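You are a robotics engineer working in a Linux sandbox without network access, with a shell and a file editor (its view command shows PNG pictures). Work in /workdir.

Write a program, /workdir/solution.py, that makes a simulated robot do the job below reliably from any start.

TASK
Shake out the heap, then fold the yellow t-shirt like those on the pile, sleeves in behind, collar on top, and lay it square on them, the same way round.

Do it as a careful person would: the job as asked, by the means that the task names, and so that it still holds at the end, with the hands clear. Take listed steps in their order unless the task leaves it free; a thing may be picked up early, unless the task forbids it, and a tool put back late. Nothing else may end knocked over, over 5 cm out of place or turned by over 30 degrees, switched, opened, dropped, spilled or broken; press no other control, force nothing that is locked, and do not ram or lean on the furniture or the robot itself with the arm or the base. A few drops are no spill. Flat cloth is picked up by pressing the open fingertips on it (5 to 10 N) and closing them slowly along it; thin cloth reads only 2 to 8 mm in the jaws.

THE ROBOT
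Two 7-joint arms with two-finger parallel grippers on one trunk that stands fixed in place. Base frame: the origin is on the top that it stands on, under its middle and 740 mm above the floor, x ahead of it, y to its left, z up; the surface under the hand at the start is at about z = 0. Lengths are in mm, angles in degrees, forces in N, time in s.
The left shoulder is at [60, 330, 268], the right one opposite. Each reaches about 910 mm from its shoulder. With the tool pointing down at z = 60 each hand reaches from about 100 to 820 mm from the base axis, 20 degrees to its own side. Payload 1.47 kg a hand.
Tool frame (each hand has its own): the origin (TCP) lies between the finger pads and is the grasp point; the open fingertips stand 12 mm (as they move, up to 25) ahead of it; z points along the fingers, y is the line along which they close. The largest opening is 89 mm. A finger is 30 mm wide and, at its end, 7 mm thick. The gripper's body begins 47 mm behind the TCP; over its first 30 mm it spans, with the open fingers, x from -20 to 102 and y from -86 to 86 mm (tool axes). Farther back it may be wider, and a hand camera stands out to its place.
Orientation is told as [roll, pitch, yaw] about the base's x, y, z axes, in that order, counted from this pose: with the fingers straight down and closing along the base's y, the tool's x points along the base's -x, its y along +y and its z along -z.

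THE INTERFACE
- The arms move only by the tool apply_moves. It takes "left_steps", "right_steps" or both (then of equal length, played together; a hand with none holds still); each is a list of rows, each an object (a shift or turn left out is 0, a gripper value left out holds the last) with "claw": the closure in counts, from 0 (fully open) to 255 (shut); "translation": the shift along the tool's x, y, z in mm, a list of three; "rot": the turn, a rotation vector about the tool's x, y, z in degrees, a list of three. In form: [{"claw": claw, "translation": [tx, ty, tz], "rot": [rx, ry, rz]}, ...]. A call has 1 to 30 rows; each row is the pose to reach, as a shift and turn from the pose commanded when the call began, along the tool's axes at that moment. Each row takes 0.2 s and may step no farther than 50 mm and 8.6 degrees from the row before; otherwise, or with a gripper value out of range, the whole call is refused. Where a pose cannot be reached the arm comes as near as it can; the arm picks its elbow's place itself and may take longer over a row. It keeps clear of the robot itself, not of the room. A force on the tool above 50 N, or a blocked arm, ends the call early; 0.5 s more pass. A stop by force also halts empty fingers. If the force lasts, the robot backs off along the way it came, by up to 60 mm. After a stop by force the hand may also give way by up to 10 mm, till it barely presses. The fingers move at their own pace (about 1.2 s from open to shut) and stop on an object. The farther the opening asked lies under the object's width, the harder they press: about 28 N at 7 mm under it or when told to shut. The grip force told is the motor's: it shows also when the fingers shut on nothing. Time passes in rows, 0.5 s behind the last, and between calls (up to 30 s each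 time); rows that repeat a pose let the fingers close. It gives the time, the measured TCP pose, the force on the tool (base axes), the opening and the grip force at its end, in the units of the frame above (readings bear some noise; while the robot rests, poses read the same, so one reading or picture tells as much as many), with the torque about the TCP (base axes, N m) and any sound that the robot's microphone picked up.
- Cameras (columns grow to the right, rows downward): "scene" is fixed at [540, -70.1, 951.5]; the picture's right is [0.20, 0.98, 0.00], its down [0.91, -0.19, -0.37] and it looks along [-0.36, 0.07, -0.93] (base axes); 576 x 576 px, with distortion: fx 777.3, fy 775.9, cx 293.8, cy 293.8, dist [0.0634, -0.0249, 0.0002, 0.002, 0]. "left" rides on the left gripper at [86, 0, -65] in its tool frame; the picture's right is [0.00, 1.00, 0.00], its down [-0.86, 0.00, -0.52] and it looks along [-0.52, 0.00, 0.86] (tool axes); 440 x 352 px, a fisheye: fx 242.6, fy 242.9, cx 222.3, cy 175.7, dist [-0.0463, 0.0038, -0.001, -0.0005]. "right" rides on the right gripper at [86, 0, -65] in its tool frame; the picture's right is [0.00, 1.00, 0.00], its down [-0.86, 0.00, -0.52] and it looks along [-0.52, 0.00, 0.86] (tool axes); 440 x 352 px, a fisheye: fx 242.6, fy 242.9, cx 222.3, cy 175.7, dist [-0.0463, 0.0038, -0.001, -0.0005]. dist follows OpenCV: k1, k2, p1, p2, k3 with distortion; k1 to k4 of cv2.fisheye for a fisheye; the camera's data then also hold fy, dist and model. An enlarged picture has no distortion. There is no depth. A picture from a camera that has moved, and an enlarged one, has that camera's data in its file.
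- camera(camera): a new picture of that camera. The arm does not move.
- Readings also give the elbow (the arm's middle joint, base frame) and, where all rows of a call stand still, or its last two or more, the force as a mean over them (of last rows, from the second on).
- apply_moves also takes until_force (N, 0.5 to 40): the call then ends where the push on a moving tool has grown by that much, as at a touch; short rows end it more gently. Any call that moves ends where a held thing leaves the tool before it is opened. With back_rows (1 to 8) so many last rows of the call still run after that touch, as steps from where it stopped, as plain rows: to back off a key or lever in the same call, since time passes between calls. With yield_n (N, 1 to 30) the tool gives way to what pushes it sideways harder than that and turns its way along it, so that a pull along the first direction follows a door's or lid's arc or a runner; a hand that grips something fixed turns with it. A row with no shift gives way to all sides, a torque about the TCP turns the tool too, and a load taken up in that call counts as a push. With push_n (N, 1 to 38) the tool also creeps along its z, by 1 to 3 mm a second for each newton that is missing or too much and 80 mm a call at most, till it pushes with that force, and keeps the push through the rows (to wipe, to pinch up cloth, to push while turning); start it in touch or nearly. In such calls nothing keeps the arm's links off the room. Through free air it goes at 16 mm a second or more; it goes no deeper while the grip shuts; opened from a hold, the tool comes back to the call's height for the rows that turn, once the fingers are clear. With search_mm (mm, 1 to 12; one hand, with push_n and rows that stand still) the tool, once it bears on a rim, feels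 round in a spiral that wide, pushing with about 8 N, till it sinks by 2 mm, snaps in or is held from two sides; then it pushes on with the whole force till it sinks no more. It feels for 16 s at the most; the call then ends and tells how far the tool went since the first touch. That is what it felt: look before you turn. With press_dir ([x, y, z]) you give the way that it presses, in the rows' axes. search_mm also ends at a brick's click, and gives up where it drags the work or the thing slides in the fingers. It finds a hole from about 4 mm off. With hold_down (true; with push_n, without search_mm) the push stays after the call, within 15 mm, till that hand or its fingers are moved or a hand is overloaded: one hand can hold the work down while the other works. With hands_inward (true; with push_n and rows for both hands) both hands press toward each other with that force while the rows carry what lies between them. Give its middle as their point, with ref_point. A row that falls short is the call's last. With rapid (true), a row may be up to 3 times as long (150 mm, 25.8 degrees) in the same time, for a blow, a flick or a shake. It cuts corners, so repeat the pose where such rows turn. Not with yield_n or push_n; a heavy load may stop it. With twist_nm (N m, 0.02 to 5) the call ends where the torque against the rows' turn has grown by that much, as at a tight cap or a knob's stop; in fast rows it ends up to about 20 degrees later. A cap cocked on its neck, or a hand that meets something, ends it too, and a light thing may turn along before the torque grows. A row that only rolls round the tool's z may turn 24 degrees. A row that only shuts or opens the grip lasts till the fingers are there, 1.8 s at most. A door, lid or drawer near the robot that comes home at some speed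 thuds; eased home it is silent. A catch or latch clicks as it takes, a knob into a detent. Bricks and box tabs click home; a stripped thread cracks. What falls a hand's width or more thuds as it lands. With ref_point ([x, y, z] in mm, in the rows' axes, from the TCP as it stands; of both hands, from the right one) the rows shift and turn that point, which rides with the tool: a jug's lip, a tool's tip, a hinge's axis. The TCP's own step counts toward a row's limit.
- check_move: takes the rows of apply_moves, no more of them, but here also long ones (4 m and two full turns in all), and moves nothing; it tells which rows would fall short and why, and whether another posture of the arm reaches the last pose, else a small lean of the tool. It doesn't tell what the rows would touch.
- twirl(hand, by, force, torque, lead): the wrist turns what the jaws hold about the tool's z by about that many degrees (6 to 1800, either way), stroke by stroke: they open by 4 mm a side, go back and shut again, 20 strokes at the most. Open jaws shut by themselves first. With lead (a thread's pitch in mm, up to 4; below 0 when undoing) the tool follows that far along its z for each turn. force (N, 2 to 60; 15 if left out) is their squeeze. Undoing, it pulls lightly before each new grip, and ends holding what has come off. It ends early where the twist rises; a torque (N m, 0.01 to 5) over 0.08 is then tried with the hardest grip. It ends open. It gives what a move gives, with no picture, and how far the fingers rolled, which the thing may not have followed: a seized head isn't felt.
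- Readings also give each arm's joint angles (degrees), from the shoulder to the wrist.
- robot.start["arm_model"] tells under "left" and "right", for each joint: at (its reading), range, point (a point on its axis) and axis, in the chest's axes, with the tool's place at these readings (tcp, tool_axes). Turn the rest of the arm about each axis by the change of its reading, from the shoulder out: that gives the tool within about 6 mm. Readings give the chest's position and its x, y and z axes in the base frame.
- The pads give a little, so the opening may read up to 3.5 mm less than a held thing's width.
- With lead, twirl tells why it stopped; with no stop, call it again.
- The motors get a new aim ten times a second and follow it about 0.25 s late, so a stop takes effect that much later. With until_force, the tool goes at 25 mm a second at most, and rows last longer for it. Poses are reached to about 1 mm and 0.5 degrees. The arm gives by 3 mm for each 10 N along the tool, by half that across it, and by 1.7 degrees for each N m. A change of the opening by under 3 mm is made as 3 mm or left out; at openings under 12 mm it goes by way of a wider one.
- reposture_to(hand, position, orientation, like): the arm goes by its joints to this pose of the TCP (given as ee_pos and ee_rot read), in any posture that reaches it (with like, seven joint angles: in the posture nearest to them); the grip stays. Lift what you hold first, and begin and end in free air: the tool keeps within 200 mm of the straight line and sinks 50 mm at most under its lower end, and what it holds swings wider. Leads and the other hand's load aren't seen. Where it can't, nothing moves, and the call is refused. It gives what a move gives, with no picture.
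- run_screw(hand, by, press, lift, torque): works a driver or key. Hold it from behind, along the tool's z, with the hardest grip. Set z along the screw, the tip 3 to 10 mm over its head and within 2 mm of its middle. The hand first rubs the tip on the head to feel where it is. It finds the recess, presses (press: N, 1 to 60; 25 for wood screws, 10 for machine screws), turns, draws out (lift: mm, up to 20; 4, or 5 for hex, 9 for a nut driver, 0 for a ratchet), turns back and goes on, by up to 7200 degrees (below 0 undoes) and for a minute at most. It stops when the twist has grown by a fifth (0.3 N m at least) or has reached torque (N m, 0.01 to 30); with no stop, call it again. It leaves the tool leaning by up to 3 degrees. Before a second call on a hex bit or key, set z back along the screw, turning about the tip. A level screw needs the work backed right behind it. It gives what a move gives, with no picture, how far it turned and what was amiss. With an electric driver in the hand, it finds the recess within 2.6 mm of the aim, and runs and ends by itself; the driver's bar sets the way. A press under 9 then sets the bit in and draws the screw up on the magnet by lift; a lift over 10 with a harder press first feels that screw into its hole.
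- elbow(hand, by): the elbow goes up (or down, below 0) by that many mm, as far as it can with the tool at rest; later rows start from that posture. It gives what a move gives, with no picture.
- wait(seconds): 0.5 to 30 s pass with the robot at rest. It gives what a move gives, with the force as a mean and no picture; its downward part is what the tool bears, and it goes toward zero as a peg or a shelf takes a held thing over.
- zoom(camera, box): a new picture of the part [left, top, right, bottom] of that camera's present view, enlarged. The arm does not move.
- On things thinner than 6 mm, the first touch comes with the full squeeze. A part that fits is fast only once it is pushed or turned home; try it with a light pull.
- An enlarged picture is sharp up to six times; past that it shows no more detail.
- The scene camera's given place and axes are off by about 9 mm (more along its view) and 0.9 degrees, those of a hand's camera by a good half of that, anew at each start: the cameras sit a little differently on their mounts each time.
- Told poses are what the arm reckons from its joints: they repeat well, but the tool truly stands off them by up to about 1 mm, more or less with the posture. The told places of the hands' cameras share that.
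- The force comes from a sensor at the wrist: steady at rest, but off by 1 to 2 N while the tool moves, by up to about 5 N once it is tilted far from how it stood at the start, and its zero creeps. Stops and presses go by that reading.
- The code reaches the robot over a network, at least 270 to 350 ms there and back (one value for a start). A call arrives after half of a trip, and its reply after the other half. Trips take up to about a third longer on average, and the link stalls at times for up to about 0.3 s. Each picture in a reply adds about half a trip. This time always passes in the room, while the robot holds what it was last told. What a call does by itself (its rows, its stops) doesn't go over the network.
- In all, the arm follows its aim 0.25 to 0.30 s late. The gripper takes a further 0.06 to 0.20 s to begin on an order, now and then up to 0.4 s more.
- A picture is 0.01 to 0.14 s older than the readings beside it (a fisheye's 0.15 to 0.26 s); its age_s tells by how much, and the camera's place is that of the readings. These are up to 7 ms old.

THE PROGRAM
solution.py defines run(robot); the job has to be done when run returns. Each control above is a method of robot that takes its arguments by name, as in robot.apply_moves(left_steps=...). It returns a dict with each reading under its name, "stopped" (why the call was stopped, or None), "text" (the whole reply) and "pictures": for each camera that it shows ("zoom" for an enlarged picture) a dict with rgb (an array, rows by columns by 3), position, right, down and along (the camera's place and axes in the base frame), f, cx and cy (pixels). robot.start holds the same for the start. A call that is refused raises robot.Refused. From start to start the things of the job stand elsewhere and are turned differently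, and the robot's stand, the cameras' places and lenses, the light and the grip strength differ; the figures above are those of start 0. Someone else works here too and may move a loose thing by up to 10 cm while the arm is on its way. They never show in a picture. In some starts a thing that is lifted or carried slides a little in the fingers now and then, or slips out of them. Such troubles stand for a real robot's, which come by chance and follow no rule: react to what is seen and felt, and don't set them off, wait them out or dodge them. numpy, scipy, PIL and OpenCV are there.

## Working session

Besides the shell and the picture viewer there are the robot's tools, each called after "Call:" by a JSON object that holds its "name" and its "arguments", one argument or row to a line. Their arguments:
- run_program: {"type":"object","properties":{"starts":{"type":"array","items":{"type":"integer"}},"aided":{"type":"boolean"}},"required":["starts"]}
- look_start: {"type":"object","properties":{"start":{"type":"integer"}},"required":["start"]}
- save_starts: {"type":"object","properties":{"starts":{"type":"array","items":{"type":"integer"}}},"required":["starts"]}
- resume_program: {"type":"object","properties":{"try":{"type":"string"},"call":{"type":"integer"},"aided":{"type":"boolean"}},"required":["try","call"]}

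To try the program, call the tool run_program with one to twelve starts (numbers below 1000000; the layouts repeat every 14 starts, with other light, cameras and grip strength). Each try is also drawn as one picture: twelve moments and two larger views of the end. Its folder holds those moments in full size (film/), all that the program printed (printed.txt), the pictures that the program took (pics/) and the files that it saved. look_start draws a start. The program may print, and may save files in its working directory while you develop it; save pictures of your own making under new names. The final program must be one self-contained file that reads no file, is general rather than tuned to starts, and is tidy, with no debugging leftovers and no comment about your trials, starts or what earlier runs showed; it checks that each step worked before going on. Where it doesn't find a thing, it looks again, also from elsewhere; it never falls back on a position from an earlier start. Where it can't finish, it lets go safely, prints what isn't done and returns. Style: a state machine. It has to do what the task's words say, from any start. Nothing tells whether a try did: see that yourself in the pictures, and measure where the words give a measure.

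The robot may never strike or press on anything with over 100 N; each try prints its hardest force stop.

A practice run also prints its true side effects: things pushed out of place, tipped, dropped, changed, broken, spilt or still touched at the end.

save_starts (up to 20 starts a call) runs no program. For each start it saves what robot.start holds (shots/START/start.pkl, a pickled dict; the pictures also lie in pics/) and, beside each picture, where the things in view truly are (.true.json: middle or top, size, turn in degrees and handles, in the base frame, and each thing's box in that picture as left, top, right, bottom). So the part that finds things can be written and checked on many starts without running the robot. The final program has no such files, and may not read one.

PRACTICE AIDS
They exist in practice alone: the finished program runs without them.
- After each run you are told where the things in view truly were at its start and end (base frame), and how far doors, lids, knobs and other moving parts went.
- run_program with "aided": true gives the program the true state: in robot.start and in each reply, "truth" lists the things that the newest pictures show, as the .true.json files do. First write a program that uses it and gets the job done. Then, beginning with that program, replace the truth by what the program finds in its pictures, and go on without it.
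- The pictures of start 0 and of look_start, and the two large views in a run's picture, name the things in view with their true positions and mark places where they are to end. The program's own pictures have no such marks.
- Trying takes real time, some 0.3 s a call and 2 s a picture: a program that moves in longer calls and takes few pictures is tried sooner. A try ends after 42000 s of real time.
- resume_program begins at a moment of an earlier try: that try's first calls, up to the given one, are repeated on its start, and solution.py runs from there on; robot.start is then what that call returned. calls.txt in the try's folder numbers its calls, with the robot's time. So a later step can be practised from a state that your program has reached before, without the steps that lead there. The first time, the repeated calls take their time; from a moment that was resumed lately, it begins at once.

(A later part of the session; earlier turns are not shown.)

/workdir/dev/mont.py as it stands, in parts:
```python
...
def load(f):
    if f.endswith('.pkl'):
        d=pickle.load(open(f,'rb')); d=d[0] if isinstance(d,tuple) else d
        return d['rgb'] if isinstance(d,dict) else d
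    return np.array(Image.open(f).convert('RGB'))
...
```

```bash
cd /workdir && sed -n 420,810p src/p3_task.py
```

```text
    def search(self):
        """Look for the shirt on and round the pile, and then on the left."""
        self.stage = HEAPED
        self.shirt = self.look_at_pile(PILE_TOP / 2).shirt(self.edge)
        if self.shirt is None:
            self.travel({"left": replace(self.aside("left"), z=440), "right": self.lookout(-60)})
            self.shirt = self.see("left").shirt(self.edge) or self.see("right").shirt(self.edge)
        if self.shirt is None:
            self.undone = "the yellow shirt was not found"
            return None
        return self.spread

    def learn_flaps(self):
        """Note by how much the last fold of the near side has left each end of the shirt too wide."""
        for hand, width in self.lay.widths.items():
            excess = width - (self.half_shirt + (self.width + EXTRA_WIDTHS[hand]) / 2 + RIM)
            error = self.flap_errors[hand] + 0.35 * np.clip(excess, -15, 15)
            self.flap_errors[hand] = float(np.clip(error, -25, 25))

    def let_go(self):
        """Put down what the hands still hold, on the table, and open them."""
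        arms = self.arms
        holding = [hand for hand in HANDS if self.holds(hand)]
        empty = [hand for hand in HANDS if hand not in holding and arms.pose[hand][2] < 130]
        if empty:
            self.release(empty)
        if any(arms.pose[h][2] > 170 for h in holding):
            self.stage = HEAPED
            if len(holding) == 1:
                self.travel({OTHER[holding[0]]: self.aside(OTHER[holding[0]])})
            spots = {h: self.middle + SIDE[h] * 110 * (len(holding) - 1) for h in holding}
            arms.move([Leg({h: Aim((x, spots[h]), z, arms.pose[h][5]) for h in holding})
                       for x, z in ((self.edge - 40, HANG), (self.edge - 130, HANG), (self.edge - 260, 80))])
        if holding:
            self.release(holding)
        return self.assess if self.surveyed else self.survey

    def break_free(self):
        """Open the hands where they are, and bring each one aside by whatever way is clear."""
        arms = self.arms
        self.stage = HEAPED
        arms.move([Leg(jaws={hand: 45 for hand in HANDS}, rest=2)])
        for hand in HANDS:
            pose = arms.pose[hand]
            with suppress(Setback):
                arms.move([Leg({hand: Aim(pose[:2], max(pose[2], 200), pose[5])})])
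        for hand in 2 * HANDS if self.surveyed else ():
            aim = self.aside(hand)
            arms.settle(hand, np.r_[aim.xy, aim.z, 0, 0, aim.yaw])
        return self.let_go

    def spread(self):
        """Draw the heap out by one tip, and take the other end too."""
        arms, x = self.arms, self.edge - 170

        def trail_legs(grips):
            (hand, grip), = grips.items()
            over = (grip.spot + self.shirt.centre) / 2
            stops = [(grip.spot, grip.z + 130), (over, grip.z + 270), ((x, self.middle - SIDE[hand] * 60), 520),
                     ((x, self.middle - SIDE[hand] * 80), 400), ((x, self.middle + SIDE[hand] * 230), 120)]
            return [Leg({hand: Aim(xy, z, grip.yaw)}) for xy, z in stops]

        tips = [t for t in self.shirt.tips() if t.xy[0] < self.edge + 5]
        tips.sort(key=lambda t: sum(np.linalg.norm(t.xy - old) < 30 for old in self.tried_tips))
        for tip, hand in itertools.product(tips, HANDS):
            other = OTHER[hand]
            if not arms.keeps([Leg({other: self.aside(other, tip.xy)})], -5):
                continue
            self.travel({other: self.aside(other, tip.xy)})
            first = self.choose_grips([{hand: self.tip_grip(tip)}], trail_legs)
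            if first:
                self.tried_tips.append(tip.xy)
                break
        else:
            raise Setback("no tip of the shirt is within reach")
        self.pinch(first)
        self.stage = HEAPED
        arms.move(trail_legs(first))
        self.check_hold(first)

        self.travel({other: self.lookout(-SIDE[hand] * 130, 400)}, {other: 89})
        trail = self.see(other).shirt(self.edge)
        if trail is None:
            raise Setback("the shirt's loose end is not in view")

        def lift_legs(grips):
            yaws = {hand: first[hand].yaw, other: grips[other].yaw}
            return [Leg({other: Aim(grips[other].spot, 120, yaws[other])}), self.pair(self.edge - 60, HANG, 280, yaws)]

        second = self.choose_grips(
            [{other: self.tip_grip(trail.end((0, -SIDE[hand])))}],
            lambda grips: lift_legs(grips)
            + self.lay_legs(440, {hand: first[hand].yaw, other: grips[other].yaw}, 330), -5)
        self.pinch(second)
        arms.move(lift_legs(second))
        self.by_hem, self.hang = False, 330
        return self.shake_out

    def edge_grips(self):
        """Pairs of grips by which to lift the shirt, the best first; whether they are the hem's; its hang."""
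        hem, neck = self.shirt.hem(2 * self.half_shirt), self.shirt.far_neck()
        if hem:
            along = leftward(hem.out)
            left, right = (Grip(tip.xy - BITE * way - 19 * hem.out, way)
                           for tip, way in ((hem.left, along), (hem.right, -along)))
            yield [left, right], True, HEM_HANG
            yield [self.tip_grip(hem.left), right], True, HEM_HANG
        if neck:
            ends = [self.sleeve_grip(self.shirt, neck.side_line(side, self.half_shirt), neck.up) for side in (1, -1)]
            if all(ends):
                yield ends, False, HEM_HANG - 15
        for edge in self.shirt.free_edges()[:3]:
            yield [self.tip_grip(edge.left), self.tip_grip(edge.right)], False, HEM_HANG + 20

    def take_edge(self):
        """Lift the shirt by the corners of its hem or, while that is hidden, of another edge."""
        for ends, by_hem, hang in self.edge_grips():
            def legs_of(grips):
                yaws, legs = turned_yaws(grips, (0, 1)), self.lift_legs(grips, HANG)
                if not by_hem:
                    return legs + self.lay_legs(440, yaws, 420)
                legs += self.hem_lay_legs(2 * (self.half_shirt - BITE), yaws)
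                return legs + [Leg({"right": replace(legs[-1].aims["right"], yaw=yaws["right"] + HEM_TURN)})]

            ends.sort(key=lambda grip: -grip.spot[1])
            pairings = [ends] if unit(ends[0].spot - ends[1].spot)[1] > 0.5 else [ends, ends[::-1]]
            grips = self.choose_grips([dict(zip(HANDS, p)) for p in pairings], legs_of, 0 if by_hem else 5)
            if grips:
                self.pinch(grips)
                self.arms.move(self.lift_legs(grips, HANG))
                self.by_hem, self.hang = by_hem, hang
                return self.shake_out
        return self.spread

    def shake_out(self):
        """Stretch the hanging shirt, shake it and lay it down."""
        span = self.stretch(HANG, 620)
        self.shake(HANG, span)
        self.stage = LAID
        if self.by_hem and abs(span - 2 * (self.half_shirt - BITE)) < 45:
            self.arms.move(self.hem_lay_legs(span, self.yaws()))
            self.release(["left"])
            self.lifts = self.turns = 0
            return self.take_sleeve
        hang = min(self.hang, np.interp(span, [380, 470], [490, 420]))
        clear = float(np.clip(self.pile.points[:, 1].max() + 300 - self.middle, 0, 50))
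        for shift, least_x in itertools.product((clear, 0), (120, 150, 180)):
            legs = self.lay_legs(span, self.yaws(), hang, least_x, shift)
            if self.arms.keeps(legs, 10):
                break
        self.arms.move(legs)
        self.release(HANDS)
        return self.assess

    def take_sleeve(self):
        """While the right hand holds the hem's corner, the left one takes the sleeve on that side."""
        corner, hem_yaw = self.arms.pose["right"][:2], self.yaws()["right"]

        def yaws_of(grips):
            return {"left": grips["left"].yaw + 90, "right": hem_yaw + HEM_TURN}

        def turn_legs(grips):
            yaws = yaws_of(grips)
            return [Leg({"left": Aim(grips["left"].spot, 130, yaws["left"] - 90)}),
                    Leg({"left": Aim((self.edge - 30, self.middle + 30), 330, yaws["left"] - 45),
                         "right": Aim((max(self.edge - 230, 240), self.middle - 190), 310, yaws["right"])}),
                    self.pair(self.edge - 60, SIDE_HANG, 330, yaws)]

        misses = 0
        for room in ((0, 0), (-45, 0), (-80, -20), (-100, -60), (-40, -110), (20, -145)):
            if any(room):
                leg = Leg({"right": Aim(corner + room, 140 + 0.5 * min(room[0], 0), hem_yaw + HEM_TURN)})
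                if not self.arms.keeps([leg], 0):
                    continue
                self.arms.move([leg])
            self.check_hold(["right"])
            self.travel({"left": self.lookout(60)}, {"left": 89})
            top = self.see("left").shirt(self.edge)
            neck = top and top.far_neck()
            if neck is None:
                raise Setback("the collar is not seen")
            if neck.xy[0] < self.edge - 95 and not any(room):
                raise Setback("the shirt has not come to lie flat")
            sleeve = self.sleeve_grip(top, neck.side_line(-1, self.half_shirt), neck.up, -12 * misses)
            grips = self.choose_grips([{"left": sleeve}], lambda grips: turn_legs(grips)
                                      + self.side_lay_legs(360, yaws_of(grips), TWISTED_ERRORS))
            if grips:
                self.arms.move(pinch_legs(grips))
                if self.holds("left"):
                    self.arms.move(turn_legs(grips))
                    self.grip_errors, self.smooth = TWISTED_ERRORS, False
                    return self.lay_and_fold_near_side
                self.release(["left"])
                misses += 1
        raise Setback("the sleeve cannot be pinched")

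    def turn_over(self):
        """Take the shirt by its far side, to lay it down again with the other face up."""
        def yaws_of(grips):
            return {h: g.yaw - bearing(self.lay.out) for h, g in grips.items()}

        def lift_legs(grips):
            return [Leg({h: Aim(g.spot, 120, g.yaw) for h, g in grips.items()}),
                    self.pair(self.edge - 60, SIDE_HANG, 330, yaws_of(grips))]

        def errors_of(grips):
            return {**self.flap_errors, "left": self.flap_errors["left"] + grips["left"].outside + self.sleeve_inset}

        ways = ([self.fold_line - 20, 170], 6), (170, 0)
        for outside, (least_x, least) in itertools.product(range(0, 49, 12), ways):
            grips = self.choose_grips(
                [self.far_side_grips(outside - self.sleeve_inset, 14)],
                lambda grips: lift_legs(grips) + self.side_lay_legs(390, yaws_of(grips), errors_of(grips), least_x), least)
            if grips:
                self.pinch(grips)
                self.arms.move(lift_legs(grips))
                self.grip_errors = errors_of(grips)
                return self.lay_and_fold_near_side
        return self.take_edge

    def lay_and_fold_near_side(self):
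        """Draw the shirt that hangs by its side onto the table, and fold that side back over it."""
        span = self.stretch(SIDE_HANG, 510)
        self.shake(SIDE_HANG, span)
        least_x = [170, 170]
        for i in range(2):
            for x in range(50, 171, 10):
                least_x[i] = x
                legs = self.side_lay_legs(span, self.yaws(), self.grip_errors, least_x)
                if self.arms.keeps(legs[:4], 10):
                    break
        self.arms.move(legs[:4])
        self.check_hold(HANDS)
        self.arms.move(legs[4:])
        self.stage = ONE_SIDE_FOLDED if self.smooth else CROSSWISE
        return self.assess

    def fold_far_side(self):
        """Fold the far side and its sleeve onto the back, so that the collar lies in the middle."""
        lay = self.lay
        widths = {h: self.width + EXTRA_WIDTHS[h] for h in HANDS}
        widths["left"] = np.clip(2 * lay.collar, widths["left"] - 5, widths["left"] + 5)
        left, right = (lay.near.shifted(-widths[h] - LOOP).meet(lay.ends[h]) for h in HANDS)
        normal = leftward(unit(right - left))
        line = Line(normal, left @ normal)
        grips = self.choose_grips([self.far_side_grips(CUFF_OUT)], lambda grips: fold_legs(grips, line, FLAP_END))
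        self.pinch(grips)
        self.stage = SIDES_FOLDED
        self.arms.move(fold_legs(grips, line, FLAP_END))
        return self.assess

    def fold_in_half(self):
        """Fold the hem up onto the shoulders."""
        lay = self.lay
        line = Line(-lay.axis, max(lay.length / 2, self.length) - 9 - lay.top)
        ends = [lay.hem.meet(side.shifted(-26)) for side in (lay.near, lay.far)]
        bite = BITE + np.clip(40 - self.pile.outside(np.array(ends)).min(), 0, 12)
        for smooths, lean, least in ((True, FLAP_LEAN, 3), (True, 15, 3), (False, 15, 2), (False, 0, -2), (False, 0, -8)):
            near, far = (Grip(end + bite * lay.axis, -lay.axis, z=1, lean=lean) for end in ends)
            near.smooths, far.smooths = smooths, least > 0
            grips = self.choose_grips([{"left": far, "right": near}, {"left": near, "right": far}],
                                      lambda grips: fold_legs(grips, line, HALF_END), least)
            if grips:
                break
        self.pinch(grips)
        self.stage = FOLDED
        self.arms.move(fold_legs(grips, line, HALF_END))
        return self.assess

    def carry(self):
        """Bring the folded shirt from the table onto the pile."""
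        self.undone = "the folded shirt is not on the pile"
        self.note_pile(self.look_at_pile())
        self.stand_back()
        self.drape(Packet(self.see("left").shirt(self.edge) or self.shirt, (0, 1)), 0)
        return self.pat

    def lay_again(self):
        """Lift the shirt that lies askew on the pile, and drape it once more."""
        self.stand_back()
        self.drape(Packet(self.shirt, self.collar_way), PILE_TOP)
        return self.pat

    def pat(self):
        """Pat down the ridges that the fingers have left in the shirt on the pile."""
        axes = np.array([self.collar_way, leftward(self.collar_way)])
        yaw = self.arms.yaws("right", self.target, axes[1])[0]
        self.travel({"left": self.aside("left")})
        self.arms.move([Leg({"right": Aim(self.target + spot @ axes, PILE_TOP + z, yaw, lean, level=True)},
                            {"right": 50}, pace)
                        for spot in PAT_SPOTS for z, lean, pace in ((70, (0, 0), 46), (8, None, 16), (70, None, 46))])
        return self.inspect

    def inspect(self):
        """Check the shirt on the pile: one that is only off or creased is laid again, a worse one folded anew."""
        view = self.look_at_pile(PILE_TOP + 12)
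        shirt = self.shirt = view.shirt(self.edge)
        self.stage = HEAPED
        self.drapes += 1
        if shirt is None:
            return self.assess
        packet, axes = Packet(shirt, self.collar_way), np.array([self.collar_way, leftward(self.collar_way)])
        size = np.array([self.length, self.width]) + RIM
        spread = (shirt.points - self.target) @ axes.T
        edges = np.array([spread.min(0) + size / 2, spread.max(0) - size / 2])
        neat = (np.abs(size - (packet.length, packet.width)).max() < 22 and packet.rough < 12
                and packet.flare < 16 and shirt.fill > 0.84 and view.print_area(shirt) > 600)
        square = np.abs(edges).max() < 20 and abs(angle_between(packet.way, self.collar_way)) < 7
        smooth = view.crease_area(shirt, self.collar_way) < 60 * self.drapes
        if neat and square and smooth and view.pile_beside(shirt, self.other_red) < 25:
            self.undone = None
            return None
        self.undone = f"the shirt on the pile is not {'square on it' if neat and smooth else 'neat'}"
        if self.drapes == MOST_DRAPES:
            return None
        if neat and not (square and smooth) and self.drapes % 3:
            self.drape_error += 0.7 * edges.mean(0) @ axes
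            return self.lay_again
        return self.spread

    def drape(self, packet, height):
        """Lift a folded shirt by the ends of its fold and drape it on the pile, collar first.

        The left hand has to lean sideways to reach the pile. It takes its corner as much askew, so
        that the shirt hangs straight from it there.
        """
        ends = [Grip(packet.fold.shifted(-CARRY_BITE).meet(side.shifted(-CARRY_INSET)), packet.fold.normal,
                     CARRY_JAWS, height + CARRY_Z) for side in packet.sides]
        left, right = ends[::-1] if height else ends
        arm, inward, inward_there = self.arms.arm["left"], unit(right.spot - left.spot), leftward(self.collar_way)
        more_lean = (arm.easy_lean(self.target - inward_there * (self.width / 2 - CARRY_INSET)) @ inward_there
                     - max(arm.easy_lean(left.spot) @ inward, CARRY_LEAN))
        left.skew = np.clip(more_lean, 0, MOST_SKEW) * np.sign(angle_between(inward, left.out))
        left.out = turned(left.out, left.skew)
        for short in range(40, 160, 10):
            grips = self.choose_grips([{"left": left, "right": right}],
                                      lambda grips: sum(self.carry_legs(grips, packet.length, short), []), 2)
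            if grips:
                break
        self.pinch(grips)
        if min(self.arms.opening(hand) for hand in HANDS) < ALL_LAYERS:
            raise Setback("a hand has not caught all layers of the folded shirt")
        self.stage = HEAPED
        self.arms.move(self.carry_legs(grips, packet.length, short)[0])
        for short in range(short, 160, 10):
            _, swing, lay = self.carry_legs(grips, packet.length, short)
            if self.arms.reaches(swing):
                break
        self.check_hold(HANDS)
        self.arms.move(swing, rapid=True)
        self.arms.move(lay)

    def carry_legs(self, grips, length, short):
        """The legs that bring the hanging packet over the pile, and those that drape it there.

        The hands stop some way short of the pile's collar edge; a swing sends the collar on to it.
        """
        left, right = (grips[h].spot for h in HANDS)
        origin, forward = (left + right) / 2, -self.collar_way
        turn = angle_between(left - right, leftward(forward))
        hang = length - CARRY_BITE + PULL
        high = PILE_TOP + hang - PULL + 38
        start = self.target - self.drape_error + forward * (short - length / 2 - PULL)

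        def abreast(centre, z, share=1.0, lean=0, **leg):
            aims = {}
            for hand, grip in grips.items():
                out = turned(grip.spot - origin, share * turn)
                easy = -self.arms.arm[hand].easy_lean(centre + out) @ unit(out)
                sideways = -unit(out) * max(CARRY_LEAN + abs(grip.skew) - easy, 0)
                square = grip.skew * np.interp(z, [PILE_TOP + 20, PILE_TOP + 110], [0, 1])
                yaw = grip.yaw + share * turn - square
                aims[hand] = Aim(centre + out, z, yaw, sideways - forward * lean, leeway=10)
            return Leg(aims, **leg)

        wait = start + forward * SWING[0][0]
        via = np.array([max(origin[0], wait[0]) + 30, origin[1]])
        bring = [abreast(origin, grips["right"].z + 90, 0, pace=25), abreast(via, high, 0, pace=30)]
        bring += [abreast(via + share * 0.6 * (wait - via) * [0, 1], high, share, pace=30) for share in (1 / 3, 2 / 3, 1)]
        bring += [abreast(wait, high, lean=20, pace=25)]
        swing = [abreast(start + forward * back, high - down, lean=20, pace=90) for back, down in SWING]
        swing[0].rest = 4
        lay = [abreast(start + forward * (hang - short - 12), PILE_TOP + 55, lean=20, pace=22),
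               abreast(start + forward * (hang - short), PILE_TOP + 16, lean=FLAP_LEAN, pace=15)]
        return bring, swing, lay + parting_legs(lay[-1].aims, forward)


def run(robot):
    Job(robot).run()
```

```bash
cd /workdir && cat dev/hook.py && cat dev/x36.py dev/x37.py dev/xr5.py dev/ed.py && ls runs | tail -30 && nproc && free -g
```

```text
# ---- dev hook ----
import os as _os,sys as _sys,pickle as _pk,time as _time,traceback as _tb
np.set_printoptions(precision=1,suppress=True,linewidth=220)
class Spy:
    def __init__(s,r): s._r=r; s.start=r.start; s.Refused=r.Refused; s.n=0; s.t0=_time.time(); s.k=0; s.job=None; s.state=''; s.truth=None
    def _log(s,name,o):
        s.n+=1
        if o.get('truth'): s.truth=o['truth']
        if 'left_ee_pos' in o and name not in('zoom','camera'):
            f=lambda h:f"{h[0]} {np.round(o[h+'_ee_pos']).astype(int).tolist()} F{np.round(o[h+'_contact_force']).astype(int).tolist()} o{o[h+'_opening']}"
            print(f"   #{s.n} t={o['time_s']} [{_time.time()-s.t0:.0f}] {name[:5]} {f('left')} {f('right')}",(o['stopped'] or '')[:110],'SHORT '+o['text'][:300] if 'short' in o.get('text','') else '')
        if name=='check_move': print(f'   #{s.n} check',o['text'][:200])
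        return o
    def __getattr__(s,name):
        return lambda **k: s._log(name,getattr(s._r,name)(**k))
    def apply_moves(s,**k):
        o=s._log('apply_moves',s._r.apply_moves(**k))
        if s.state in SNAP and getattr(s._r,'mock',0) is not True and any(o[h+'_opening']<36 for h in HANDS):
            q=s._log('camera',s._r.camera(camera='scene')); cv2.imwrite(f'snap{s.n:03d}_{s.state[:10]}.jpg',q['pictures']['scene']['rgb'][...,::-1])
            y=[x for x in q.get('truth') or [] if x['name']=='yellow t-shirt']; print('      own',y and np.int_(y[0]['own_corners']).tolist(),y and y[0]['neck'])
        return o
    def zoom(s,**k):
        o=s._log('zoom',s._r.zoom(**k)); j=s.job
        if j.edge is not None and j.errors['left'].any():
            s.k+=1; h=k['camera']; name=f"v{s.k:02d}_{s.state}"
            T={x['name']:x for x in s.truth or []}
            _pk.dump(dict(pic=remounted(o['pictures']['zoom'],j.errors[h]),frame=j.arms.frame,edge=j.edge,truth=T,call=s.n,pose=dict(j.arms.pose),mem=mem(j),state=s.state),open(name+'.pkl','wb'))
            y=T.get('yellow t-shirt'); print(f'   #{s.n} pic',name,y and (np.int_(y['own_corners']).tolist(),y['neck'],y['lies_open'],y['top_z']))
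        return o
def mem(j):
    return dict(errors=j.errors,edge=j.edge,middle=j.middle,fold_line=j.fold_line,angle=-bearing(j.arms.frame[:2,0]),pile=j.pile.pixels,collar_way=j.collar_way,width=j.width,length=j.length,stage=j.stage,start={k:j.robot.start[k] for k in('arm_model','chest position')})
def insp(s,v,pile,w,L,W,red=np.uint8(0)):
    p=Packet(s,w); ax=np.array([w,leftward(w)]); size=np.array([L,W])+6; sp=(s.points-pile.centre)@ax.T
    return 'size %.0f %.0f rough %.0f flare %.0f fill %.2f print %.0f edges fold %.0f collar %.0f sides %.0f %.0f ang %.1f red %.0f crease %.0f'%(p.length,p.width,p.rough,p.flare,s.fill,v.print_area(s),sp[:,0].min()+size[0]/2,sp[:,0].max()-size[0]/2,sp[:,1].min()+size[1]/2,sp[:,1].max()-size[1]/2,angle_between(p.way,w),v.pile_beside(s,red),v.crease_area(s,w))
def _wrap(name):
    f=getattr(Job,name)
    def g(self):
        self.robot.last=self.robot.state; self.robot.state=name; print('==',name)
        if name in STOP_AT: self.undone='dev stop'; return None
        r=f(self)
        if name=='survey' and r: print('   edge',round(self.edge),'mid',round(self.middle),'pile',self.pile.centre,round(self.width),round(self.length),self.collar_way,self.errors)
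        if name=='assess' and self.shirt is not None:
            s=self.shirt; print('   shape',self.stage,int(s.area),s.centre,s.size,'fill %.2f'%s.fill,'print',int(self._v.print_area(s)),[round(float(t.cover),2) for t in s.tips()][:4])
            if self.stage in(2,3,4):
              try: l=Crosswise(s,self.width,self.stage==4); print('   cross w %.0f %.0f len %.0f hemskew %.1f taper %.1f rough %.0f/%.0f/%.0f beyond %.0f ang %.1f near %.0f collar %.0f'%(*l.widths.values(),l.length,l.hem_skew,l.taper,l.near.rough,l.far.rough,l.hem.rough,l.beyond,bearing(l.out),-l.near.level,l.collar),'line',round(self.fold_line),'errs',[round(x) for x in self.flap_errors.values()])
              except Exception as e: print(e)
        if name=='inspect' and self.shirt is not None: print('   insp',insp(self.shirt,self._v,self.pile,self.collar_way,self.length,self.width,self.other_red),r and r.__name__)
        if name=='inspect' and r and r.__name__=='spread' and not REDO: self.undone='dev no redo'; return None
        if self.arms.reading['time_s']>TIME_LIMIT and name=='assess' and self.stage<STAGE_FREE: self.undone='dev time limit'; return None
        return r
    g.__name__=name; setattr(Job,name,g)
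NWHY=2; REDO=False; STOP_AT=(); TIME_LIMIT=330; STAGE_FREE=4; VARIANTS={}; SPLIT=(); SNAP=(); RESUME=None
for _n in [n for n in('survey','assess','let_go','spread','take_edge','shake_out','take_sleeve','turn_over','lay_and_fold_near_side','fold_far_side','fold_in_half','carry','inspect','lay_again','pat','search','break_free') if hasattr(Job,n)]: _wrap(_n)
_move=Arms.move; _plan=Arms.plan; _stretch=Job.stretch; _cl=Job.carry_legs
def _pl(self,*a): self.last=_plan(self,*a); return self.last
def _st(self,*a):
    r=_stretch(self,*a); print('   span %.0f'%r); return r
def _c(self,g,l,short): self._short=short; return _cl(self,g,l,short)
def why(A,p):
    b={h:A.arm[h].balls(p.joints[h][None]) for h in HANDS}; out=[]
    def near(x,rx,y,ry):
        D=np.linalg.norm(x[:,None]-y,axis=2)-rx[:,None]-ry; i,j=np.unravel_index(D.argmin(),D.shape); return D.min(),i,j
    P=np.r_[BALL_RADII[6:13]+12,BALL_RADII[13:]]; d,i,j=near(b['left'][0][6:],P,b['right'][0][6:],P); out.append((d,i+6,j+6,'padded'))
    out.append((*near(b['left'][0],BALL_RADII,b['right'][0],BALL_RADII),'between'))
    for h in HANDS:
        x=b[h][0]; q=p.joints[h]; a=A.arm[h]; d,i,j=near(x[4:],BALL_RADII[4:],A.mast,MAST_BALLS[:,3]); out.append((d,i+4,j,h+' mast'))
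        d,i,j=near(x[10:],BALL_RADII[10:]+13*(np.arange(10,len(x))>=len(x)-3),x[:4],BALL_RADII[:4]); out.append((d,i+10,j,h+' own'))
        if A.edge: w=x[4:,0]-BALL_RADII[4:]-(A.edge-WALL); out.append((w.min(),w.argmin()+4,0,h+' wall'))
        out.append((A.room_gap(b[h])[0]+.1,0,0,h+' room')); sl=np.minimum(q-a.limits[:,0],a.limits[:,1]-q); out.append((4*sl.min(),sl.argmin()+1,int(q[sl.argmin()]),h+' joint'))
        out.append((30-5*np.linalg.norm(a.chain(q[None])[2][0]-p.poses[h][:3]),0,0,h+' miss'))
    d,i,j,n=min(out); return '%s %.0f (%d,%d) leg %d L%s R%s'%(n,d,i,j,len(p.stations),p.poses['left'].round().astype(int).tolist(),p.poses['right'].round().astype(int).tolist())
_best=Arms.best
def _b(self,options,legs_of,least=0):
    r=_best(self,options,legs_of,least)
    if r is None:
        ps=sorted((self.plan(legs_of(o),least) for o in options),key=lambda p:(-len(p.stations),-p.worst))
        for p in ps[:NWHY]: print('   ?? best',why(self,p))
    return r
Arms.best=_b
def _mv(self,legs,**k):
    globals()['MOST_ROWS']=8 if self.robot.state in SPLIT and not k and any(self.opening(h)<22 for h in HANDS) else 30
    if k.get('rapid') and self.robot.state in('carry','lay_again'): print('   short',self.robot.job._short,[[int(x) for h in HANDS for x in st[-1][h][3:]] for _,st in self.plan(legs).stations[:7]])
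    if self.robot.state in('lay_and_fold_near_side','shake_out') and not k and len(legs)>3 and legs[1].aims and legs[1].aims['left'].z==170: print('   drag end',[(np.round(a.xy).tolist(),round(a.z)) for a in legs[3].aims.values()])
    try: return _move(self,legs,**k)
    except Setback as e:
        p=self.last; print('   !! move',e,why(self,p),'of',len(legs),self.pose,[self.joints(h) for h in HANDS]); raise
    finally:
        p=self.last
        if p.safe and 'until_force' not in k:
            e=[np.linalg.norm(self.arm[h].chain(p.joints[h][None])[0][0,3]-self.arm[h].chain(self.joints(h)[None])[0][0,3]) for h in HANDS]
            print('      plan worst %.0f now %.0f elbow err %.0f %.0f'%(p.worst,self.clearance(),*e),'lean',self.pose['left'][3:].round(),self.pose['right'][3:].round())
_see=Job.see
def _s(self,*a): self._v=_see(self,*a); return self._v
Job.see=_s
_pinch=Job.pinch
def _pi(self,g):
    if g: print('   grips',{h[0]:(x.spot.round().tolist(),round(x.yaw),round(x.skew)) for h,x in g.items()},'u %.0f'%self.lay.far.beyond(g['left'].spot) if self.robot.state=='fold_far_side' else '')
    return _pinch(self,g)
Job.pinch=_pi
Arms.move=_mv; Arms.plan=_pl; Job.stretch=_st; Job.carry_legs=_c
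def run(robot):
    real=getattr(robot,'mock',0) is not True
    if real:
        _sys.stdout=open('log.txt','w',buffering=1)
        S=int(_os.getcwd().split('start')[-1].split('_')[0])
        globals().update(VARIANTS.get(S,{})); print('start',S,VARIANTS.get(S))
    spy=Spy(robot)
    if RESUME:
        d=_pk.load(open(RESUME,'rb')); m=d['mem']; spy.start={**m['start'],**robot.start}; j=spy.job=Job(spy)
        for k in('errors','edge','middle','fold_line','collar_way','width','length','stage'): setattr(j,k,m[k])
        j.surveyed=True; j.other_red=np.uint8(0); j.pile=Shape(m['pile'][:,None]); j.target=j.pile.centre+2*j.collar_way; j.arms.set_room(m['angle'],j.edge,j.pile); j.survey=getattr(j,d['state'])
    else: spy.job=Job(spy)
    if not real: robot.spy=spy
    try: spy.job.run()
    except Exception: _tb.print_exc(file=_sys.stdout)
def side_view(j):
    c=j.pile.centre; j.travel({'right':j.aside('right',c)}); j.travel({'left':Aim(c+[20,270],110,270,(0,-25))})
    cv2.imwrite('snap999_side.jpg',cv2.resize(j.robot._r.zoom(camera='left',box=[110,30,330,250])['pictures']['zoom']['rgb'][...,::-1],(440,440)))
TIME_LIMIT=900; SNAP=('lay_again',); REDO=True
_l=Spy._log
def _log(s,name,o):
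    _l(s,name,o); print('     ',[np.round(o[h+k]).tolist() for h in HANDS for k in('_joint angles','_elbow')]); 
    if name=='reposture_to': print(o['text'][:600].split('time_s')[0])
    if s.n>=3: raise SystemError
    return o
Spy._log=_log
def _rp(s,**k): print('  like',np.round(k['like'])); return s._log('reposture_to',s._r.reposture_to(**k))
Spy.reposture_to=_rp
TIME_LIMIT=0; STAGE_FREE=4; MOST_DRAPES=1; SNAP=()
def _carry(self):
    self.drape(Packet(self.see("left").shirt(self.edge), (0, 1)), 0); return self.pat
Job.carry=_carry; _wrap('carry')
R=lambda s,v,**k:dict(RESUME=f'/workdir/runs/028_start{s}/v{v}_carry.pkl',**k)
def sub(p,pairs):
    p='/workdir/src/'+p if p[0]=='p' else p
    s=open(p).read()
    for a,b in pairs:
        if isinstance(a,tuple):
            i=s.index(a[0]); assert s.count(a[0])==1,(s.count(a[0]),a[0]); j=s.index(a[1],i) if a[1] else len(s); s=s[:i]+b+s[j:]
        else:
            assert s.count(a)==1,(s.count(a),a)
            s=s.replace(a,b)
    open(p,'w').write(s)
035_start199
035_start201
035_start203
035_start204
035_start206
035_start207
035_start209
035_start210
035_start217
035_start224
036_start225
036_start226
036_start228
036_start230
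036_start231
036_start233
036_start235
036_start236
036_start238
036_start252
036_start266
036_start280
038_start114
038_start140
038_start154
038_start210
038_start238
038_start3
038_start42
038_start84
2
               total        used        free      shared  buff/cache   available
Mem:               3           0           3           0           0           3
Swap:              0           0           0
```

```bash
cd /workdir && for d in runs/038_*; do echo "#### $d"; cat $d/log.txt | grep -v Traceback | grep -v '^  File' | head -16 | cut -c1-250; done; grep -l "blocked" runs/03[0-6]*/log.txt; grep -h "blocked" runs/03[0-6]*/log.txt | cut -c1-250
```

```text
#### runs/038_start114
start 114 None
== survey
  like [ 50. -16.   8. 101. -11.  87.  58.]
   #1 t=4.5 [3] repos l [314, 0, 447] F[0, 0, 0] o88.8 r [322, -332, 365] F[0, 0, 0] o88.8  
      [[48.0, -16.0, 10.0, 100.0, -10.0, 87.0, 57.0], [33.0, 346.0, 564.0], [63.0, -57.0, -33.0, 127.0, -28.0, 103.0, -143.0], [-14.0, -540.0, 466.0]]

  like [ -6.  -7.  -0. 102.  -0.  85.  -6.]
   #2 t=8.3 [5] repos l [314, 0, 447] F[0, 0, 0] o88.8 r [500, -380, 364] F[0, 0, 0] o88.8  
      [[48.0, -16.0, 10.0, 100.0, -10.0, 87.0, 57.0], [33.0, 346.0, 564.0], [-5.0, -6.0, -2.0, 102.0, -0.0, 85.0, -6.0], [79.0, -333.0, 565.0]]

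   #3 t=9.4 [6] apply l [314, 0, 448] F[0, 0, 0] o88.8 r [500, -380, 366] F[0, 0, 0] o88.8  
      [[48.0, -16.0, 10.0, 100.0, -10.0, 88.0, 57.0], [33.0, 346.0, 564.0], [-5.0, -6.0, -2.0, 101.0, -0.0, 85.0, -6.0], [79.0, -333.0, 565.0]]
      plan worst 30 now 158 elbow err 1 1 lean [ 15.   0. 180.] [ -0.   0. 180.]
    try: spy.job.run()
         ~~~~~~~~~~~^^
    state = state()
#### runs/038_start140
start 140 None
== survey
  like [ -6.  -6.  -0. 102.  -0.  85.  -6.]
   #1 t=3.7 [2] repos l [358, 159, 362] F[0, 0, 0] o88.8 r [446, -341, 436] F[0, 0, 0] o88.8 stopped (right hand): the arm was blocked (forearm on something outside); the commanded pose is now the measur 
      [[72.0, -31.0, -30.0, 119.0, -15.0, 89.0, -134.0], [49.0, 444.0, 543.0], [-43.0, -24.0, 27.0, 104.0, 18.0, 91.0, 52.0], [20.0, -261.0, 555.0]]

  like [ 50. -16.   8. 101. -11.  87.  58.]
   #2 t=8.4 [5] repos l [313, 0, 447] F[0, 1, 0] o88.8 r [446, -341, 436] F[0, 0, 0] o88.8  
      [[48.0, -16.0, 10.0, 100.0, -10.0, 88.0, 57.0], [34.0, 346.0, 564.0], [-43.0, -24.0, 27.0, 104.0, 18.0, 91.0, 52.0], [20.0, -261.0, 555.0]]

   #3 t=11.1 [7] apply l [314, 0, 446] F[0, 0, 0] o88.8 r [500, -380, 365] F[0, 0, 0] o88.8  
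      [[48.0, -16.0, 10.0, 100.0, -10.0, 87.0, 57.0], [32.0, 347.0, 564.0], [-34.0, -7.0, 26.0, 101.0, 3.0, 85.0, -9.0], [81.0, -317.0, 565.0]]
      plan worst 30 now 152 elbow err 2 83 lean [ 15.   0. 180.] [  8.   5. 112.]
    try: spy.job.run()
         ~~~~~~~~~~~^^
    state = state()
#### runs/038_start154
start 154 None
== survey
  like [ -6.  -7.  -0. 102.  -0.  85.  -6.]
   #1 t=4.1 [3] repos l [372, 123, 362] F[0, 0, 0] o88.8 r [499, -380, 365] F[0, 0, 0] o88.8  
      [[54.0, -21.0, -16.0, 115.0, -6.0, 85.0, -141.0], [39.0, 384.0, 560.0], [-7.0, -7.0, 1.0, 102.0, 0.0, 85.0, -7.0], [78.0, -332.0, 565.0]]

  like [ 50. -16.   8. 101. -11.  87.  58.]
   #2 t=9.1 [6] repos l [313, 0, 447] F[0, 0, 0] o88.8 r [499, -380, 365] F[0, 0, 0] o88.8  
      [[47.0, -16.0, 10.0, 100.0, -10.0, 88.0, 57.0], [33.0, 346.0, 564.0], [-7.0, -7.0, 1.0, 102.0, 0.0, 85.0, -6.0], [77.0, -332.0, 565.0]]

   #3 t=10.2 [7] apply l [314, 0, 447] F[0, 0, 0] o88.8 r [501, -380, 365] F[0, 0, 0] o88.8  
      [[47.0, -16.0, 10.0, 100.0, -10.0, 87.0, 57.0], [33.0, 347.0, 564.0], [-7.0, -6.0, 1.0, 101.0, -0.0, 85.0, -6.0], [81.0, -332.0, 565.0]]
      plan worst 30 now 157 elbow err 1 1 lean [ 15.   0. 180.] [  0.   0. 180.]
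    try: spy.job.run()
         ~~~~~~~~~~~^^
    state = state()
#### runs/038_start210
start 210 None
== survey
  like [ 50. -16.   8. 101. -11.  87.  58.]
   #1 t=4.8 [3] repos l [313, 0, 447] F[0, 0, 0] o89.0 r [394, -244, 305] F[0, 0, 0] o89.0  
      [[49.0, -16.0, 9.0, 100.0, -10.0, 88.0, 57.0], [34.0, 347.0, 564.0], [-61.0, -53.0, 50.0, 126.0, 38.0, 93.0, 157.0], [-7.0, -124.0, 472.0]]

  like [ -6.  -7.  -0. 102.  -0.  85.  -6.]
   #2 t=8.3 [5] repos l [313, 0, 447] F[0, 0, 0] o89.0 r [415, -288, 401] F[0, 0, 0] o89.0 stopped (right hand): the arm was blocked (forearm on something outside); the commanded pose is now the measur 
      [[49.0, -16.0, 9.0, 100.0, -10.0, 88.0, 57.0], [34.0, 347.0, 564.0], [-40.0, -32.0, 29.0, 114.0, 22.0, 90.0, 79.0], [-14.0, -234.0, 540.0]]

   #3 t=11.7 [7] apply l [313, 0, 447] F[0, 0, 0] o89.0 r [500, -380, 365] F[0, 0, 0] o89.0  
      [[49.0, -16.0, 9.0, 100.0, -10.0, 88.0, 57.0], [34.0, 347.0, 564.0], [-30.0, -7.0, 22.0, 101.0, 3.0, 85.0, -9.0], [82.0, -320.0, 565.0]]
      plan worst 30 now 119 elbow err 1 130 lean [ 15.  -0. 180.] [ 6.  5. 88.]
    try: spy.job.run()
         ~~~~~~~~~~~^^
    state = state()
#### runs/038_start238
start 238 None
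== survey
  like [ 50. -16.   8. 101. -11.  87.  58.]
   #1 t=4.8 [3] repos l [313, 0, 447] F[0, 0, 0] o88.8 r [391, -248, 331] F[0, 0, 0] o88.8  
      [[47.0, -16.0, 11.0, 100.0, -10.0, 88.0, 57.0], [32.0, 345.0, 564.0], [-54.0, -46.0, 45.0, 123.0, 30.0, 92.0, 163.0], [-17.0, -160.0, 500.0]]

  like [ -6.  -7.  -0. 102.  -0.  85.  -6.]
   #2 t=10.1 [6] repos l [313, -1, 448] F[0, 0, 0] o88.8 r [419, -294, 396] F[0, 0, 0] o88.8 stopped (right hand): the arm was blocked (forearm on something outside); the commanded pose is now the measur 
      [[47.0, -16.0, 11.0, 100.0, -10.0, 88.0, 57.0], [32.0, 345.0, 564.0], [-38.0, -30.0, 29.0, 114.0, 18.0, 90.0, 88.0], [-9.0, -242.0, 544.0]]

   #3 t=13.7 [8] apply l [312, -1, 448] F[0, 0, 0] o88.8 r [500, -380, 366] F[0, 0, 0] o88.8  
      [[47.0, -16.0, 11.0, 100.0, -10.0, 88.0, 57.0], [32.0, 345.0, 564.0], [-27.0, -7.0, 19.0, 101.0, 2.0, 85.0, -9.0], [81.0, -321.0, 565.0]]
      plan worst 30 now 126 elbow err 1 120 lean [ 15.  -0. 180.] [ 4.  3. 81.]
    try: spy.job.run()
         ~~~~~~~~~~~^^
    state = state()
#### runs/038_start3
start 3 None
== survey
  like [ -6.  -7.  -0. 102.  -0.  85.  -6.]
   #1 t=3.6 [2] repos l [391, 27, 334] F[0, 0, 0] o88.8 r [500, -380, 365] F[0, 0, 0] o88.8  
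      [[-34.0, 54.0, 115.0, 102.0, -48.0, 102.0, -99.0], [272.0, 414.0, 459.0], [-3.0, -7.0, -3.0, 102.0, -0.0, 85.0, -6.0], [78.0, -334.0, 565.0]]

  like [ 50. -16.   8. 101. -11.  87.  58.]
   #2 t=7.7 [5] repos l [314, 0, 447] F[0, 0, 0] o88.8 r [500, -380, 365] F[0, 0, 0] o88.8  
      [[48.0, -16.0, 10.0, 100.0, -10.0, 87.0, 57.0], [34.0, 346.0, 564.0], [-3.0, -7.0, -3.0, 102.0, -0.0, 85.0, -6.0], [78.0, -334.0, 565.0]]

   #3 t=8.9 [6] apply l [313, 0, 447] F[0, 0, 0] o88.8 r [500, -380, 365] F[0, 0, 0] o88.8  
      [[48.0, -16.0, 10.0, 100.0, -10.0, 88.0, 57.0], [33.0, 347.0, 564.0], [-3.0, -7.0, -3.0, 102.0, -0.0, 85.0, -6.0], [78.0, -334.0, 565.0]]
      plan worst 30 now 159 elbow err 1 1 lean [ 15.   0. 180.] [  0.   0. 180.]
    try: spy.job.run()
         ~~~~~~~~~~~^^
    state = state()
#### runs/038_start42
start 42 None
== survey
  like [ 50. -16.   8. 101. -11.  87.  58.]
   #1 t=4.7 [3] repos l [313, 0, 447] F[0, 0, 0] o88.9 r [396, -240, 366] F[0, 0, 0] o88.9  
      [[49.0, -16.0, 9.0, 100.0, -10.0, 88.0, 57.0], [34.0, 348.0, 564.0], [-63.0, -49.0, 47.0, 115.0, 34.0, 100.0, 159.0], [6.0, -136.0, 487.0]]

  like [ -6.  -6.  -0. 102.  -0.  85.  -6.]
   #2 t=9.0 [5] repos l [313, 0, 447] F[0, 0, 0] o88.9 r [417, -309, 430] F[0, 0, 0] o88.9 stopped (right hand): the arm was blocked (forearm on something outside); the commanded pose is now the measur 
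      [[49.0, -16.0, 9.0, 100.0, -10.0, 87.0, 57.0], [34.0, 348.0, 564.0], [-41.0, -30.0, 28.0, 109.0, 19.0, 94.0, 78.0], [-4.0, -242.0, 545.0]]

   #3 t=12.4 [7] apply l [312, 0, 447] F[0, 0, 0] o88.9 r [500, -380, 365] F[0, 0, 0] o88.9  
      [[49.0, -16.0, 9.0, 100.0, -10.0, 87.0, 57.0], [34.0, 348.0, 564.0], [-30.0, -7.0, 22.0, 102.0, 3.0, 85.0, -9.0], [81.0, -320.0, 565.0]]
      plan worst 30 now 129 elbow err 0 116 lean [ 15.  -0. 180.] [ 6.  4. 88.]
    try: spy.job.run()
         ~~~~~~~~~~~^^
    state = state()
#### runs/038_start84
start 84 None
== survey
  like [ 50. -16.   8. 101. -11.  87.  58.]
   #1 t=4.7 [3] repos l [314, 0, 447] F[0, 0, 0] o88.7 r [397, -237, 364] F[0, 0, 0] o88.7  
      [[45.0, -16.0, 12.0, 100.0, -9.0, 87.0, 57.0], [30.0, 345.0, 564.0], [-62.0, -48.0, 47.0, 116.0, 34.0, 100.0, 160.0], [4.0, -139.0, 490.0]]

  like [ -6.  -6.  -0. 102.  -0.  85.  -6.]
   #2 t=8.3 [5] repos l [314, 0, 447] F[0, 0, 0] o88.7 r [418, -304, 428] F[0, 0, 0] o88.7 stopped (right hand): the arm was blocked (forearm on something outside); the commanded pose is now the measur 
      [[45.0, -16.0, 12.0, 100.0, -9.0, 87.0, 56.0], [30.0, 345.0, 564.0], [-41.0, -30.0, 28.0, 109.0, 20.0, 94.0, 80.0], [-3.0, -244.0, 546.0]]

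   #3 t=11.8 [7] apply l [313, 0, 447] F[0, 0, 0] o88.7 r [501, -380, 365] F[0, 0, 0] o88.7  
      [[45.0, -16.0, 12.0, 100.0, -9.0, 87.0, 57.0], [30.0, 345.0, 564.0], [-29.0, -7.0, 21.0, 101.0, 2.0, 85.0, -9.0], [82.0, -320.0, 565.0]]
      plan worst 30 now 130 elbow err 0 114 lean [ 15.  -0. 180.] [ 6.  5. 87.]
    try: spy.job.run()
         ~~~~~~~~~~~^^
    state = state()
runs/035_start210/log.txt
runs/036_start238/log.txt
   #2 t=8.4 [6] repos l [314, 0, 447] F[0, 0, 0] o89.0 r [414, -288, 401] F[0, 0, 0] o89.0 stopped (right hand): the arm was blocked (forearm on something outside); the commanded pose is now the measur 
   #2 t=10.1 [7] repos l [313, -1, 448] F[0, 0, 0] o88.8 r [419, -294, 396] F[0, 0, 0] o88.8 stopped (right hand): the arm was blocked (forearm on something outside); the commanded pose is now the measur 
```

```bash
cd /workdir && ls dev; ls shots; python3 - <<'E'
import pickle,glob,numpy as np
for s in sorted(int(x.split('/')[1]) for x in glob.glob('shots/*/start.pkl')):
    d=pickle.load(open(f'shots/{s}/start.pkl','rb'))
    print(s,s%14,[np.round(d[h+k]).astype(int).tolist() for h in('left','right') for k in('_ee_pos','_elbow','_joint angles')])
E
```

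```text
after.py
chain.py
cross.py
e1.py
e2.py
e3.py
e4.py
e5.py
e6.py
e7.py
e8.py
ed.py
fitself.py
geo.py
hook.py
insp.py
kin0.py
lays.py
lays2.py
lib0.py
lib1.py
lib2.py
m.sh
m2.sh
mock.py
mont.py
necks.py
pairs.py
part.py
peek.py
probe1.py
probe2.py
res.py
res2.py
snaps.py
src_028
src_035
src_036
sum.py
tv.py
views.py
x11.py
x14.py
x15.py
x20.py
x24.py
x28.py
x35.py
x36.py
x37.py
xf.py
xr.py
xr1.py
xr2.py
xr3.py
xr4.py
xr5.py
0
1
10
11
112
113
114
115
116
118
119
12
120
122
123
124
125
126
13
140
154
168
182
196
2
210
224
230
238
252
266
28
280
3
4
42
5
56
6
7
70
8
84
9
98
0 0 [[421, 190, 305], [66, 427, 549], [72, -25, -42, 122, -17, 78, -143], [562, -258, 357], [171, -409, 533], [-58, 24, 84, 87, -24, 90, -155]]
1 1 [[390, -31, 300], [103, 285, 559], [36, 2, 12, 103, 0, 75, -132], [402, -499, 317], [59, -246, 553], [-68, -24, 34, 121, 14, 79, 141]]
2 2 [[462, -34, 241], [155, 259, 541], [32, 14, 12, 98, -3, 68, -136], [410, -482, 278], [57, -244, 553], [-66, -24, 37, 127, 15, 73, 144]]
3 3 [[391, 27, 334], [272, 414, 459], [-34, 54, 115, 102, -48, 102, -99], [371, -277, 340], [34, -519, 497], [72, -47, -40, 126, -28, 94, -139]]
4 4 [[462, 21, 293], [126, 284, 555], [28, 6, 10, 100, -1, 75, -142], [392, -324, 296], [9, -506, 503], [62, -45, -44, 131, -29, 85, -150]]
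5 5 [[462, -11, 278], [141, 269, 548], [34, 10, 8, 97, -1, 74, -139], [405, -497, 330], [58, -249, 554], [-68, -23, 34, 119, 13, 81, 142]]
6 6 [[463, -13, 320], [146, 272, 547], [25, 10, 17, 90, -3, 80, -138], [337, -363, 369], [-29, -178, 508], [-52, -45, 27, 126, 19, 96, 150]]
7 7 [[318, -42, 370], [75, 305, 564], [49, -5, 6, 99, 0, 86, -125], [354, -512, 279], [25, -242, 550], [-57, -28, 21, 133, 10, 74, 138]]
8 8 [[390, -30, 289], [103, 285, 559], [43, 2, 4, 105, 0, 74, -132], [371, -397, 319], [-12, -211, 531], [-49, -37, 27, 130, 16, 83, 151]]
9 9 [[461, -36, 240], [156, 257, 540], [32, 14, 12, 98, -3, 69, -136], [358, -547, 370], [31, -279, 560], [-50, -21, 11, 114, 4, 87, 140]]
10 10 [[386, 67, 309], [54, 336, 566], [40, -12, -1, 116, 0, 76, -141], [376, -270, 358], [41, -511, 504], [74, -45, -40, 122, -27, 95, -139]]
11 11 [[388, -52, 290], [111, 273, 556], [44, 5, 6, 101, 0, 74, -130], [401, -491, 368], [57, -248, 554], [-68, -24, 33, 113, 13, 88, 142]]
12 12 [[318, 35, 370], [31, 345, 564], [40, -16, 7, 110, 2, 86, -133], [410, -384, 282], [21, -207, 536], [-58, -33, 39, 131, 20, 77, 152]]
13 13 [[318, -41, 370], [70, 302, 564], [36, -5, 18, 99, 2, 86, -126], [354, -534, 357], [29, -262, 556], [-55, -24, 16, 118, 6, 85, 139]]
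28 0 [[434, 162, 287], [55, 355, 565], [42, -14, -16, 121, -4, 72, -152], [480, -235, 287], [73, -361, 564], [50, -11, -34, 117, -7, 72, -162]]
42 0 [[359, 156, 362], [68, 459, 536], [80, -34, -35, 118, -19, 90, -130], [395, -241, 367], [5, -137, 487], [-63, -49, 47, 116, 34, 100, 159]]
56 0 [[430, 171, 292], [67, 394, 559], [66, -19, -38, 121, -12, 74, -146], [484, -250, 336], [70, -354, 565], [42, -11, -28, 109, -5, 80, -165]]
70 0 [[380, 92, 329], [47, 359, 564], [49, -16, -11, 116, -3, 79, -141], [429, -173, 336], [35, -336, 565], [20, -15, 3, 115, 1, 80, -158]]
84 0 [[360, 152, 320], [33, 426, 548], [62, -28, -24, 126, -12, 80, -138], [397, -237, 364], [4, -140, 490], [-62, -48, 47, 116, 34, 100, 160]]
98 0 [[447, 119, 281], [76, 327, 565], [36, -7, -7, 116, -1, 71, -151], [474, -218, 302], [69, -355, 564], [46, -11, -28, 115, -5, 75, -160]]
112 0 [[422, 191, 273], [45, 389, 559], [53, -20, -28, 127, -10, 71, -150], [586, -266, 262], [190, -424, 519], [-54, 29, 76, 97, -28, 77, -153]]
113 1 [[386, -69, 324], [117, 263, 552], [48, 7, 3, 93, 0, 80, -129], [373, -522, 302], [38, -257, 556], [-58, -24, 22, 126, 9, 76, 140]]
114 2 [[318, -40, 370], [70, 303, 564], [36, -5, 18, 99, 2, 86, -126], [322, -332, 365], [-14, -540, 466], [63, -57, -33, 127, -28, 103, -143]]
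115 3 [[462, 29, 331], [122, 287, 556], [28, 5, 10, 95, -1, 81, -143], [372, -276, 333], [33, -519, 497], [72, -47, -40, 127, -28, 92, -139]]
116 4 [[382, 89, 332], [48, 356, 564], [48, -15, -10, 115, -3, 80, -141], [357, -294, 344], [27, -535, 481], [72, -52, -39, 127, -30, 97, -139]]
118 6 [[384, -74, 302], [119, 260, 551], [48, 8, 3, 95, -1, 77, -128], [441, -466, 265], [78, -245, 553], [-75, -22, 48, 125, 17, 71, 146]]
119 7 [[319, -28, 366], [68, 314, 565], [49, -7, 5, 102, 1, 85, -126], [440, -466, 298], [64, -263, 558], [-64, -19, 38, 120, 12, 75, 150]]
120 8 [[463, -7, 294], [142, 275, 549], [25, 10, 17, 95, -3, 76, -138], [410, -524, 301], [67, -270, 560], [-68, -19, 34, 120, 11, 76, 142]]
122 10 [[318, 41, 370], [29, 350, 563], [41, -17, 6, 111, 2, 86, -133], [439, -392, 304], [44, -230, 548], [-60, -26, 42, 122, 18, 78, 155]]
123 11 [[387, -53, 317], [112, 272, 555], [45, 5, 5, 96, 0, 79, -130], [363, -428, 356], [0, -215, 536], [-53, -35, 24, 124, 14, 89, 147]]
124 12 [[462, 26, 290], [125, 288, 556], [24, 5, 14, 101, -1, 74, -142], [332, -208, 371], [20, -480, 522], [66, -40, -27, 123, -17, 94, -136]]
125 13 [[463, 1, 333], [139, 277, 550], [25, 9, 16, 90, -2, 82, -139], [386, -425, 306], [14, -215, 539], [-56, -33, 30, 129, 16, 80, 148]]
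126 0 [[368, 133, 368], [23, 377, 560], [44, -22, -9, 115, -3, 86, -144], [607, -261, 317], [209, -406, 514], [-44, 29, 70, 82, -28, 87, -155]]
140 0 [[358, 158, 362], [49, 444, 543], [72, -31, -30, 119, -15, 89, -134], [456, -277, 348], [78, -124, 482], [-83, -49, 58, 110, 40, 99, 151]]
154 0 [[372, 123, 362], [39, 384, 560], [54, -21, -16, 115, -6, 85, -141], [535, -294, 271], [124, -178, 516], [-94, -34, 82, 108, 34, 80, 158]]
168 0 [[375, 113, 361], [43, 376, 562], [54, -19, -16, 114, -5, 85, -141], [474, -206, 271], [75, -350, 565], [46, -10, -28, 119, -5, 70, -159]]
182 0 [[378, 105, 320], [51, 379, 562], [58, -19, -20, 119, -6, 78, -139], [428, -176, 345], [30, -326, 564], [11, -16, 10, 114, 3, 82, -160]]
196 0 [[446, 126, 285], [75, 335, 565], [45, -8, -16, 116, -2, 72, -150], [464, -219, 362], [64, -361, 564], [47, -13, -27, 107, -6, 85, -159]]
210 0 [[433, 163, 264], [87, 409, 554], [80, -21, -50, 124, -17, 71, -142], [393, -244, 304], [-7, -124, 472], [-61, -53, 50, 126, 38, 93, 157]]
224 0 [[450, 108, 270], [81, 317, 565], [29, -5, 0, 116, 0, 69, -150], [500, -224, 286], [92, -344, 564], [58, -6, -42, 112, -5, 72, -163]]
230 6 [[462, -5, 327], [141, 276, 549], [25, 9, 16, 90, -3, 81, -138], [382, -514, 289], [48, -250, 554], [-63, -24, 28, 127, 12, 74, 140]]
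238 0 [[368, 133, 313], [40, 406, 555], [60, -24, -23, 124, -9, 78, -138], [391, -248, 331], [-18, -160, 500], [-54, -46, 45, 123, 30, 92, 162]]
252 0 [[370, 126, 356], [25, 373, 560], [44, -21, -8, 116, -3, 84, -144], [590, -276, 336], [189, -406, 525], [-50, 26, 73, 84, -25, 88, -158]]
266 0 [[364, 145, 331], [40, 422, 550], [64, -27, -25, 123, -11, 82, -138], [475, -250, 272], [61, -344, 565], [26, -11, -14, 121, -3, 70, -167]]
280 0 [[369, 130, 357], [23, 377, 560], [44, -22, -9, 117, -3, 84, -144], [534, -241, 344], [162, -438, 526], [-67, 30, 98, 95, -30, 90, -147]]
```

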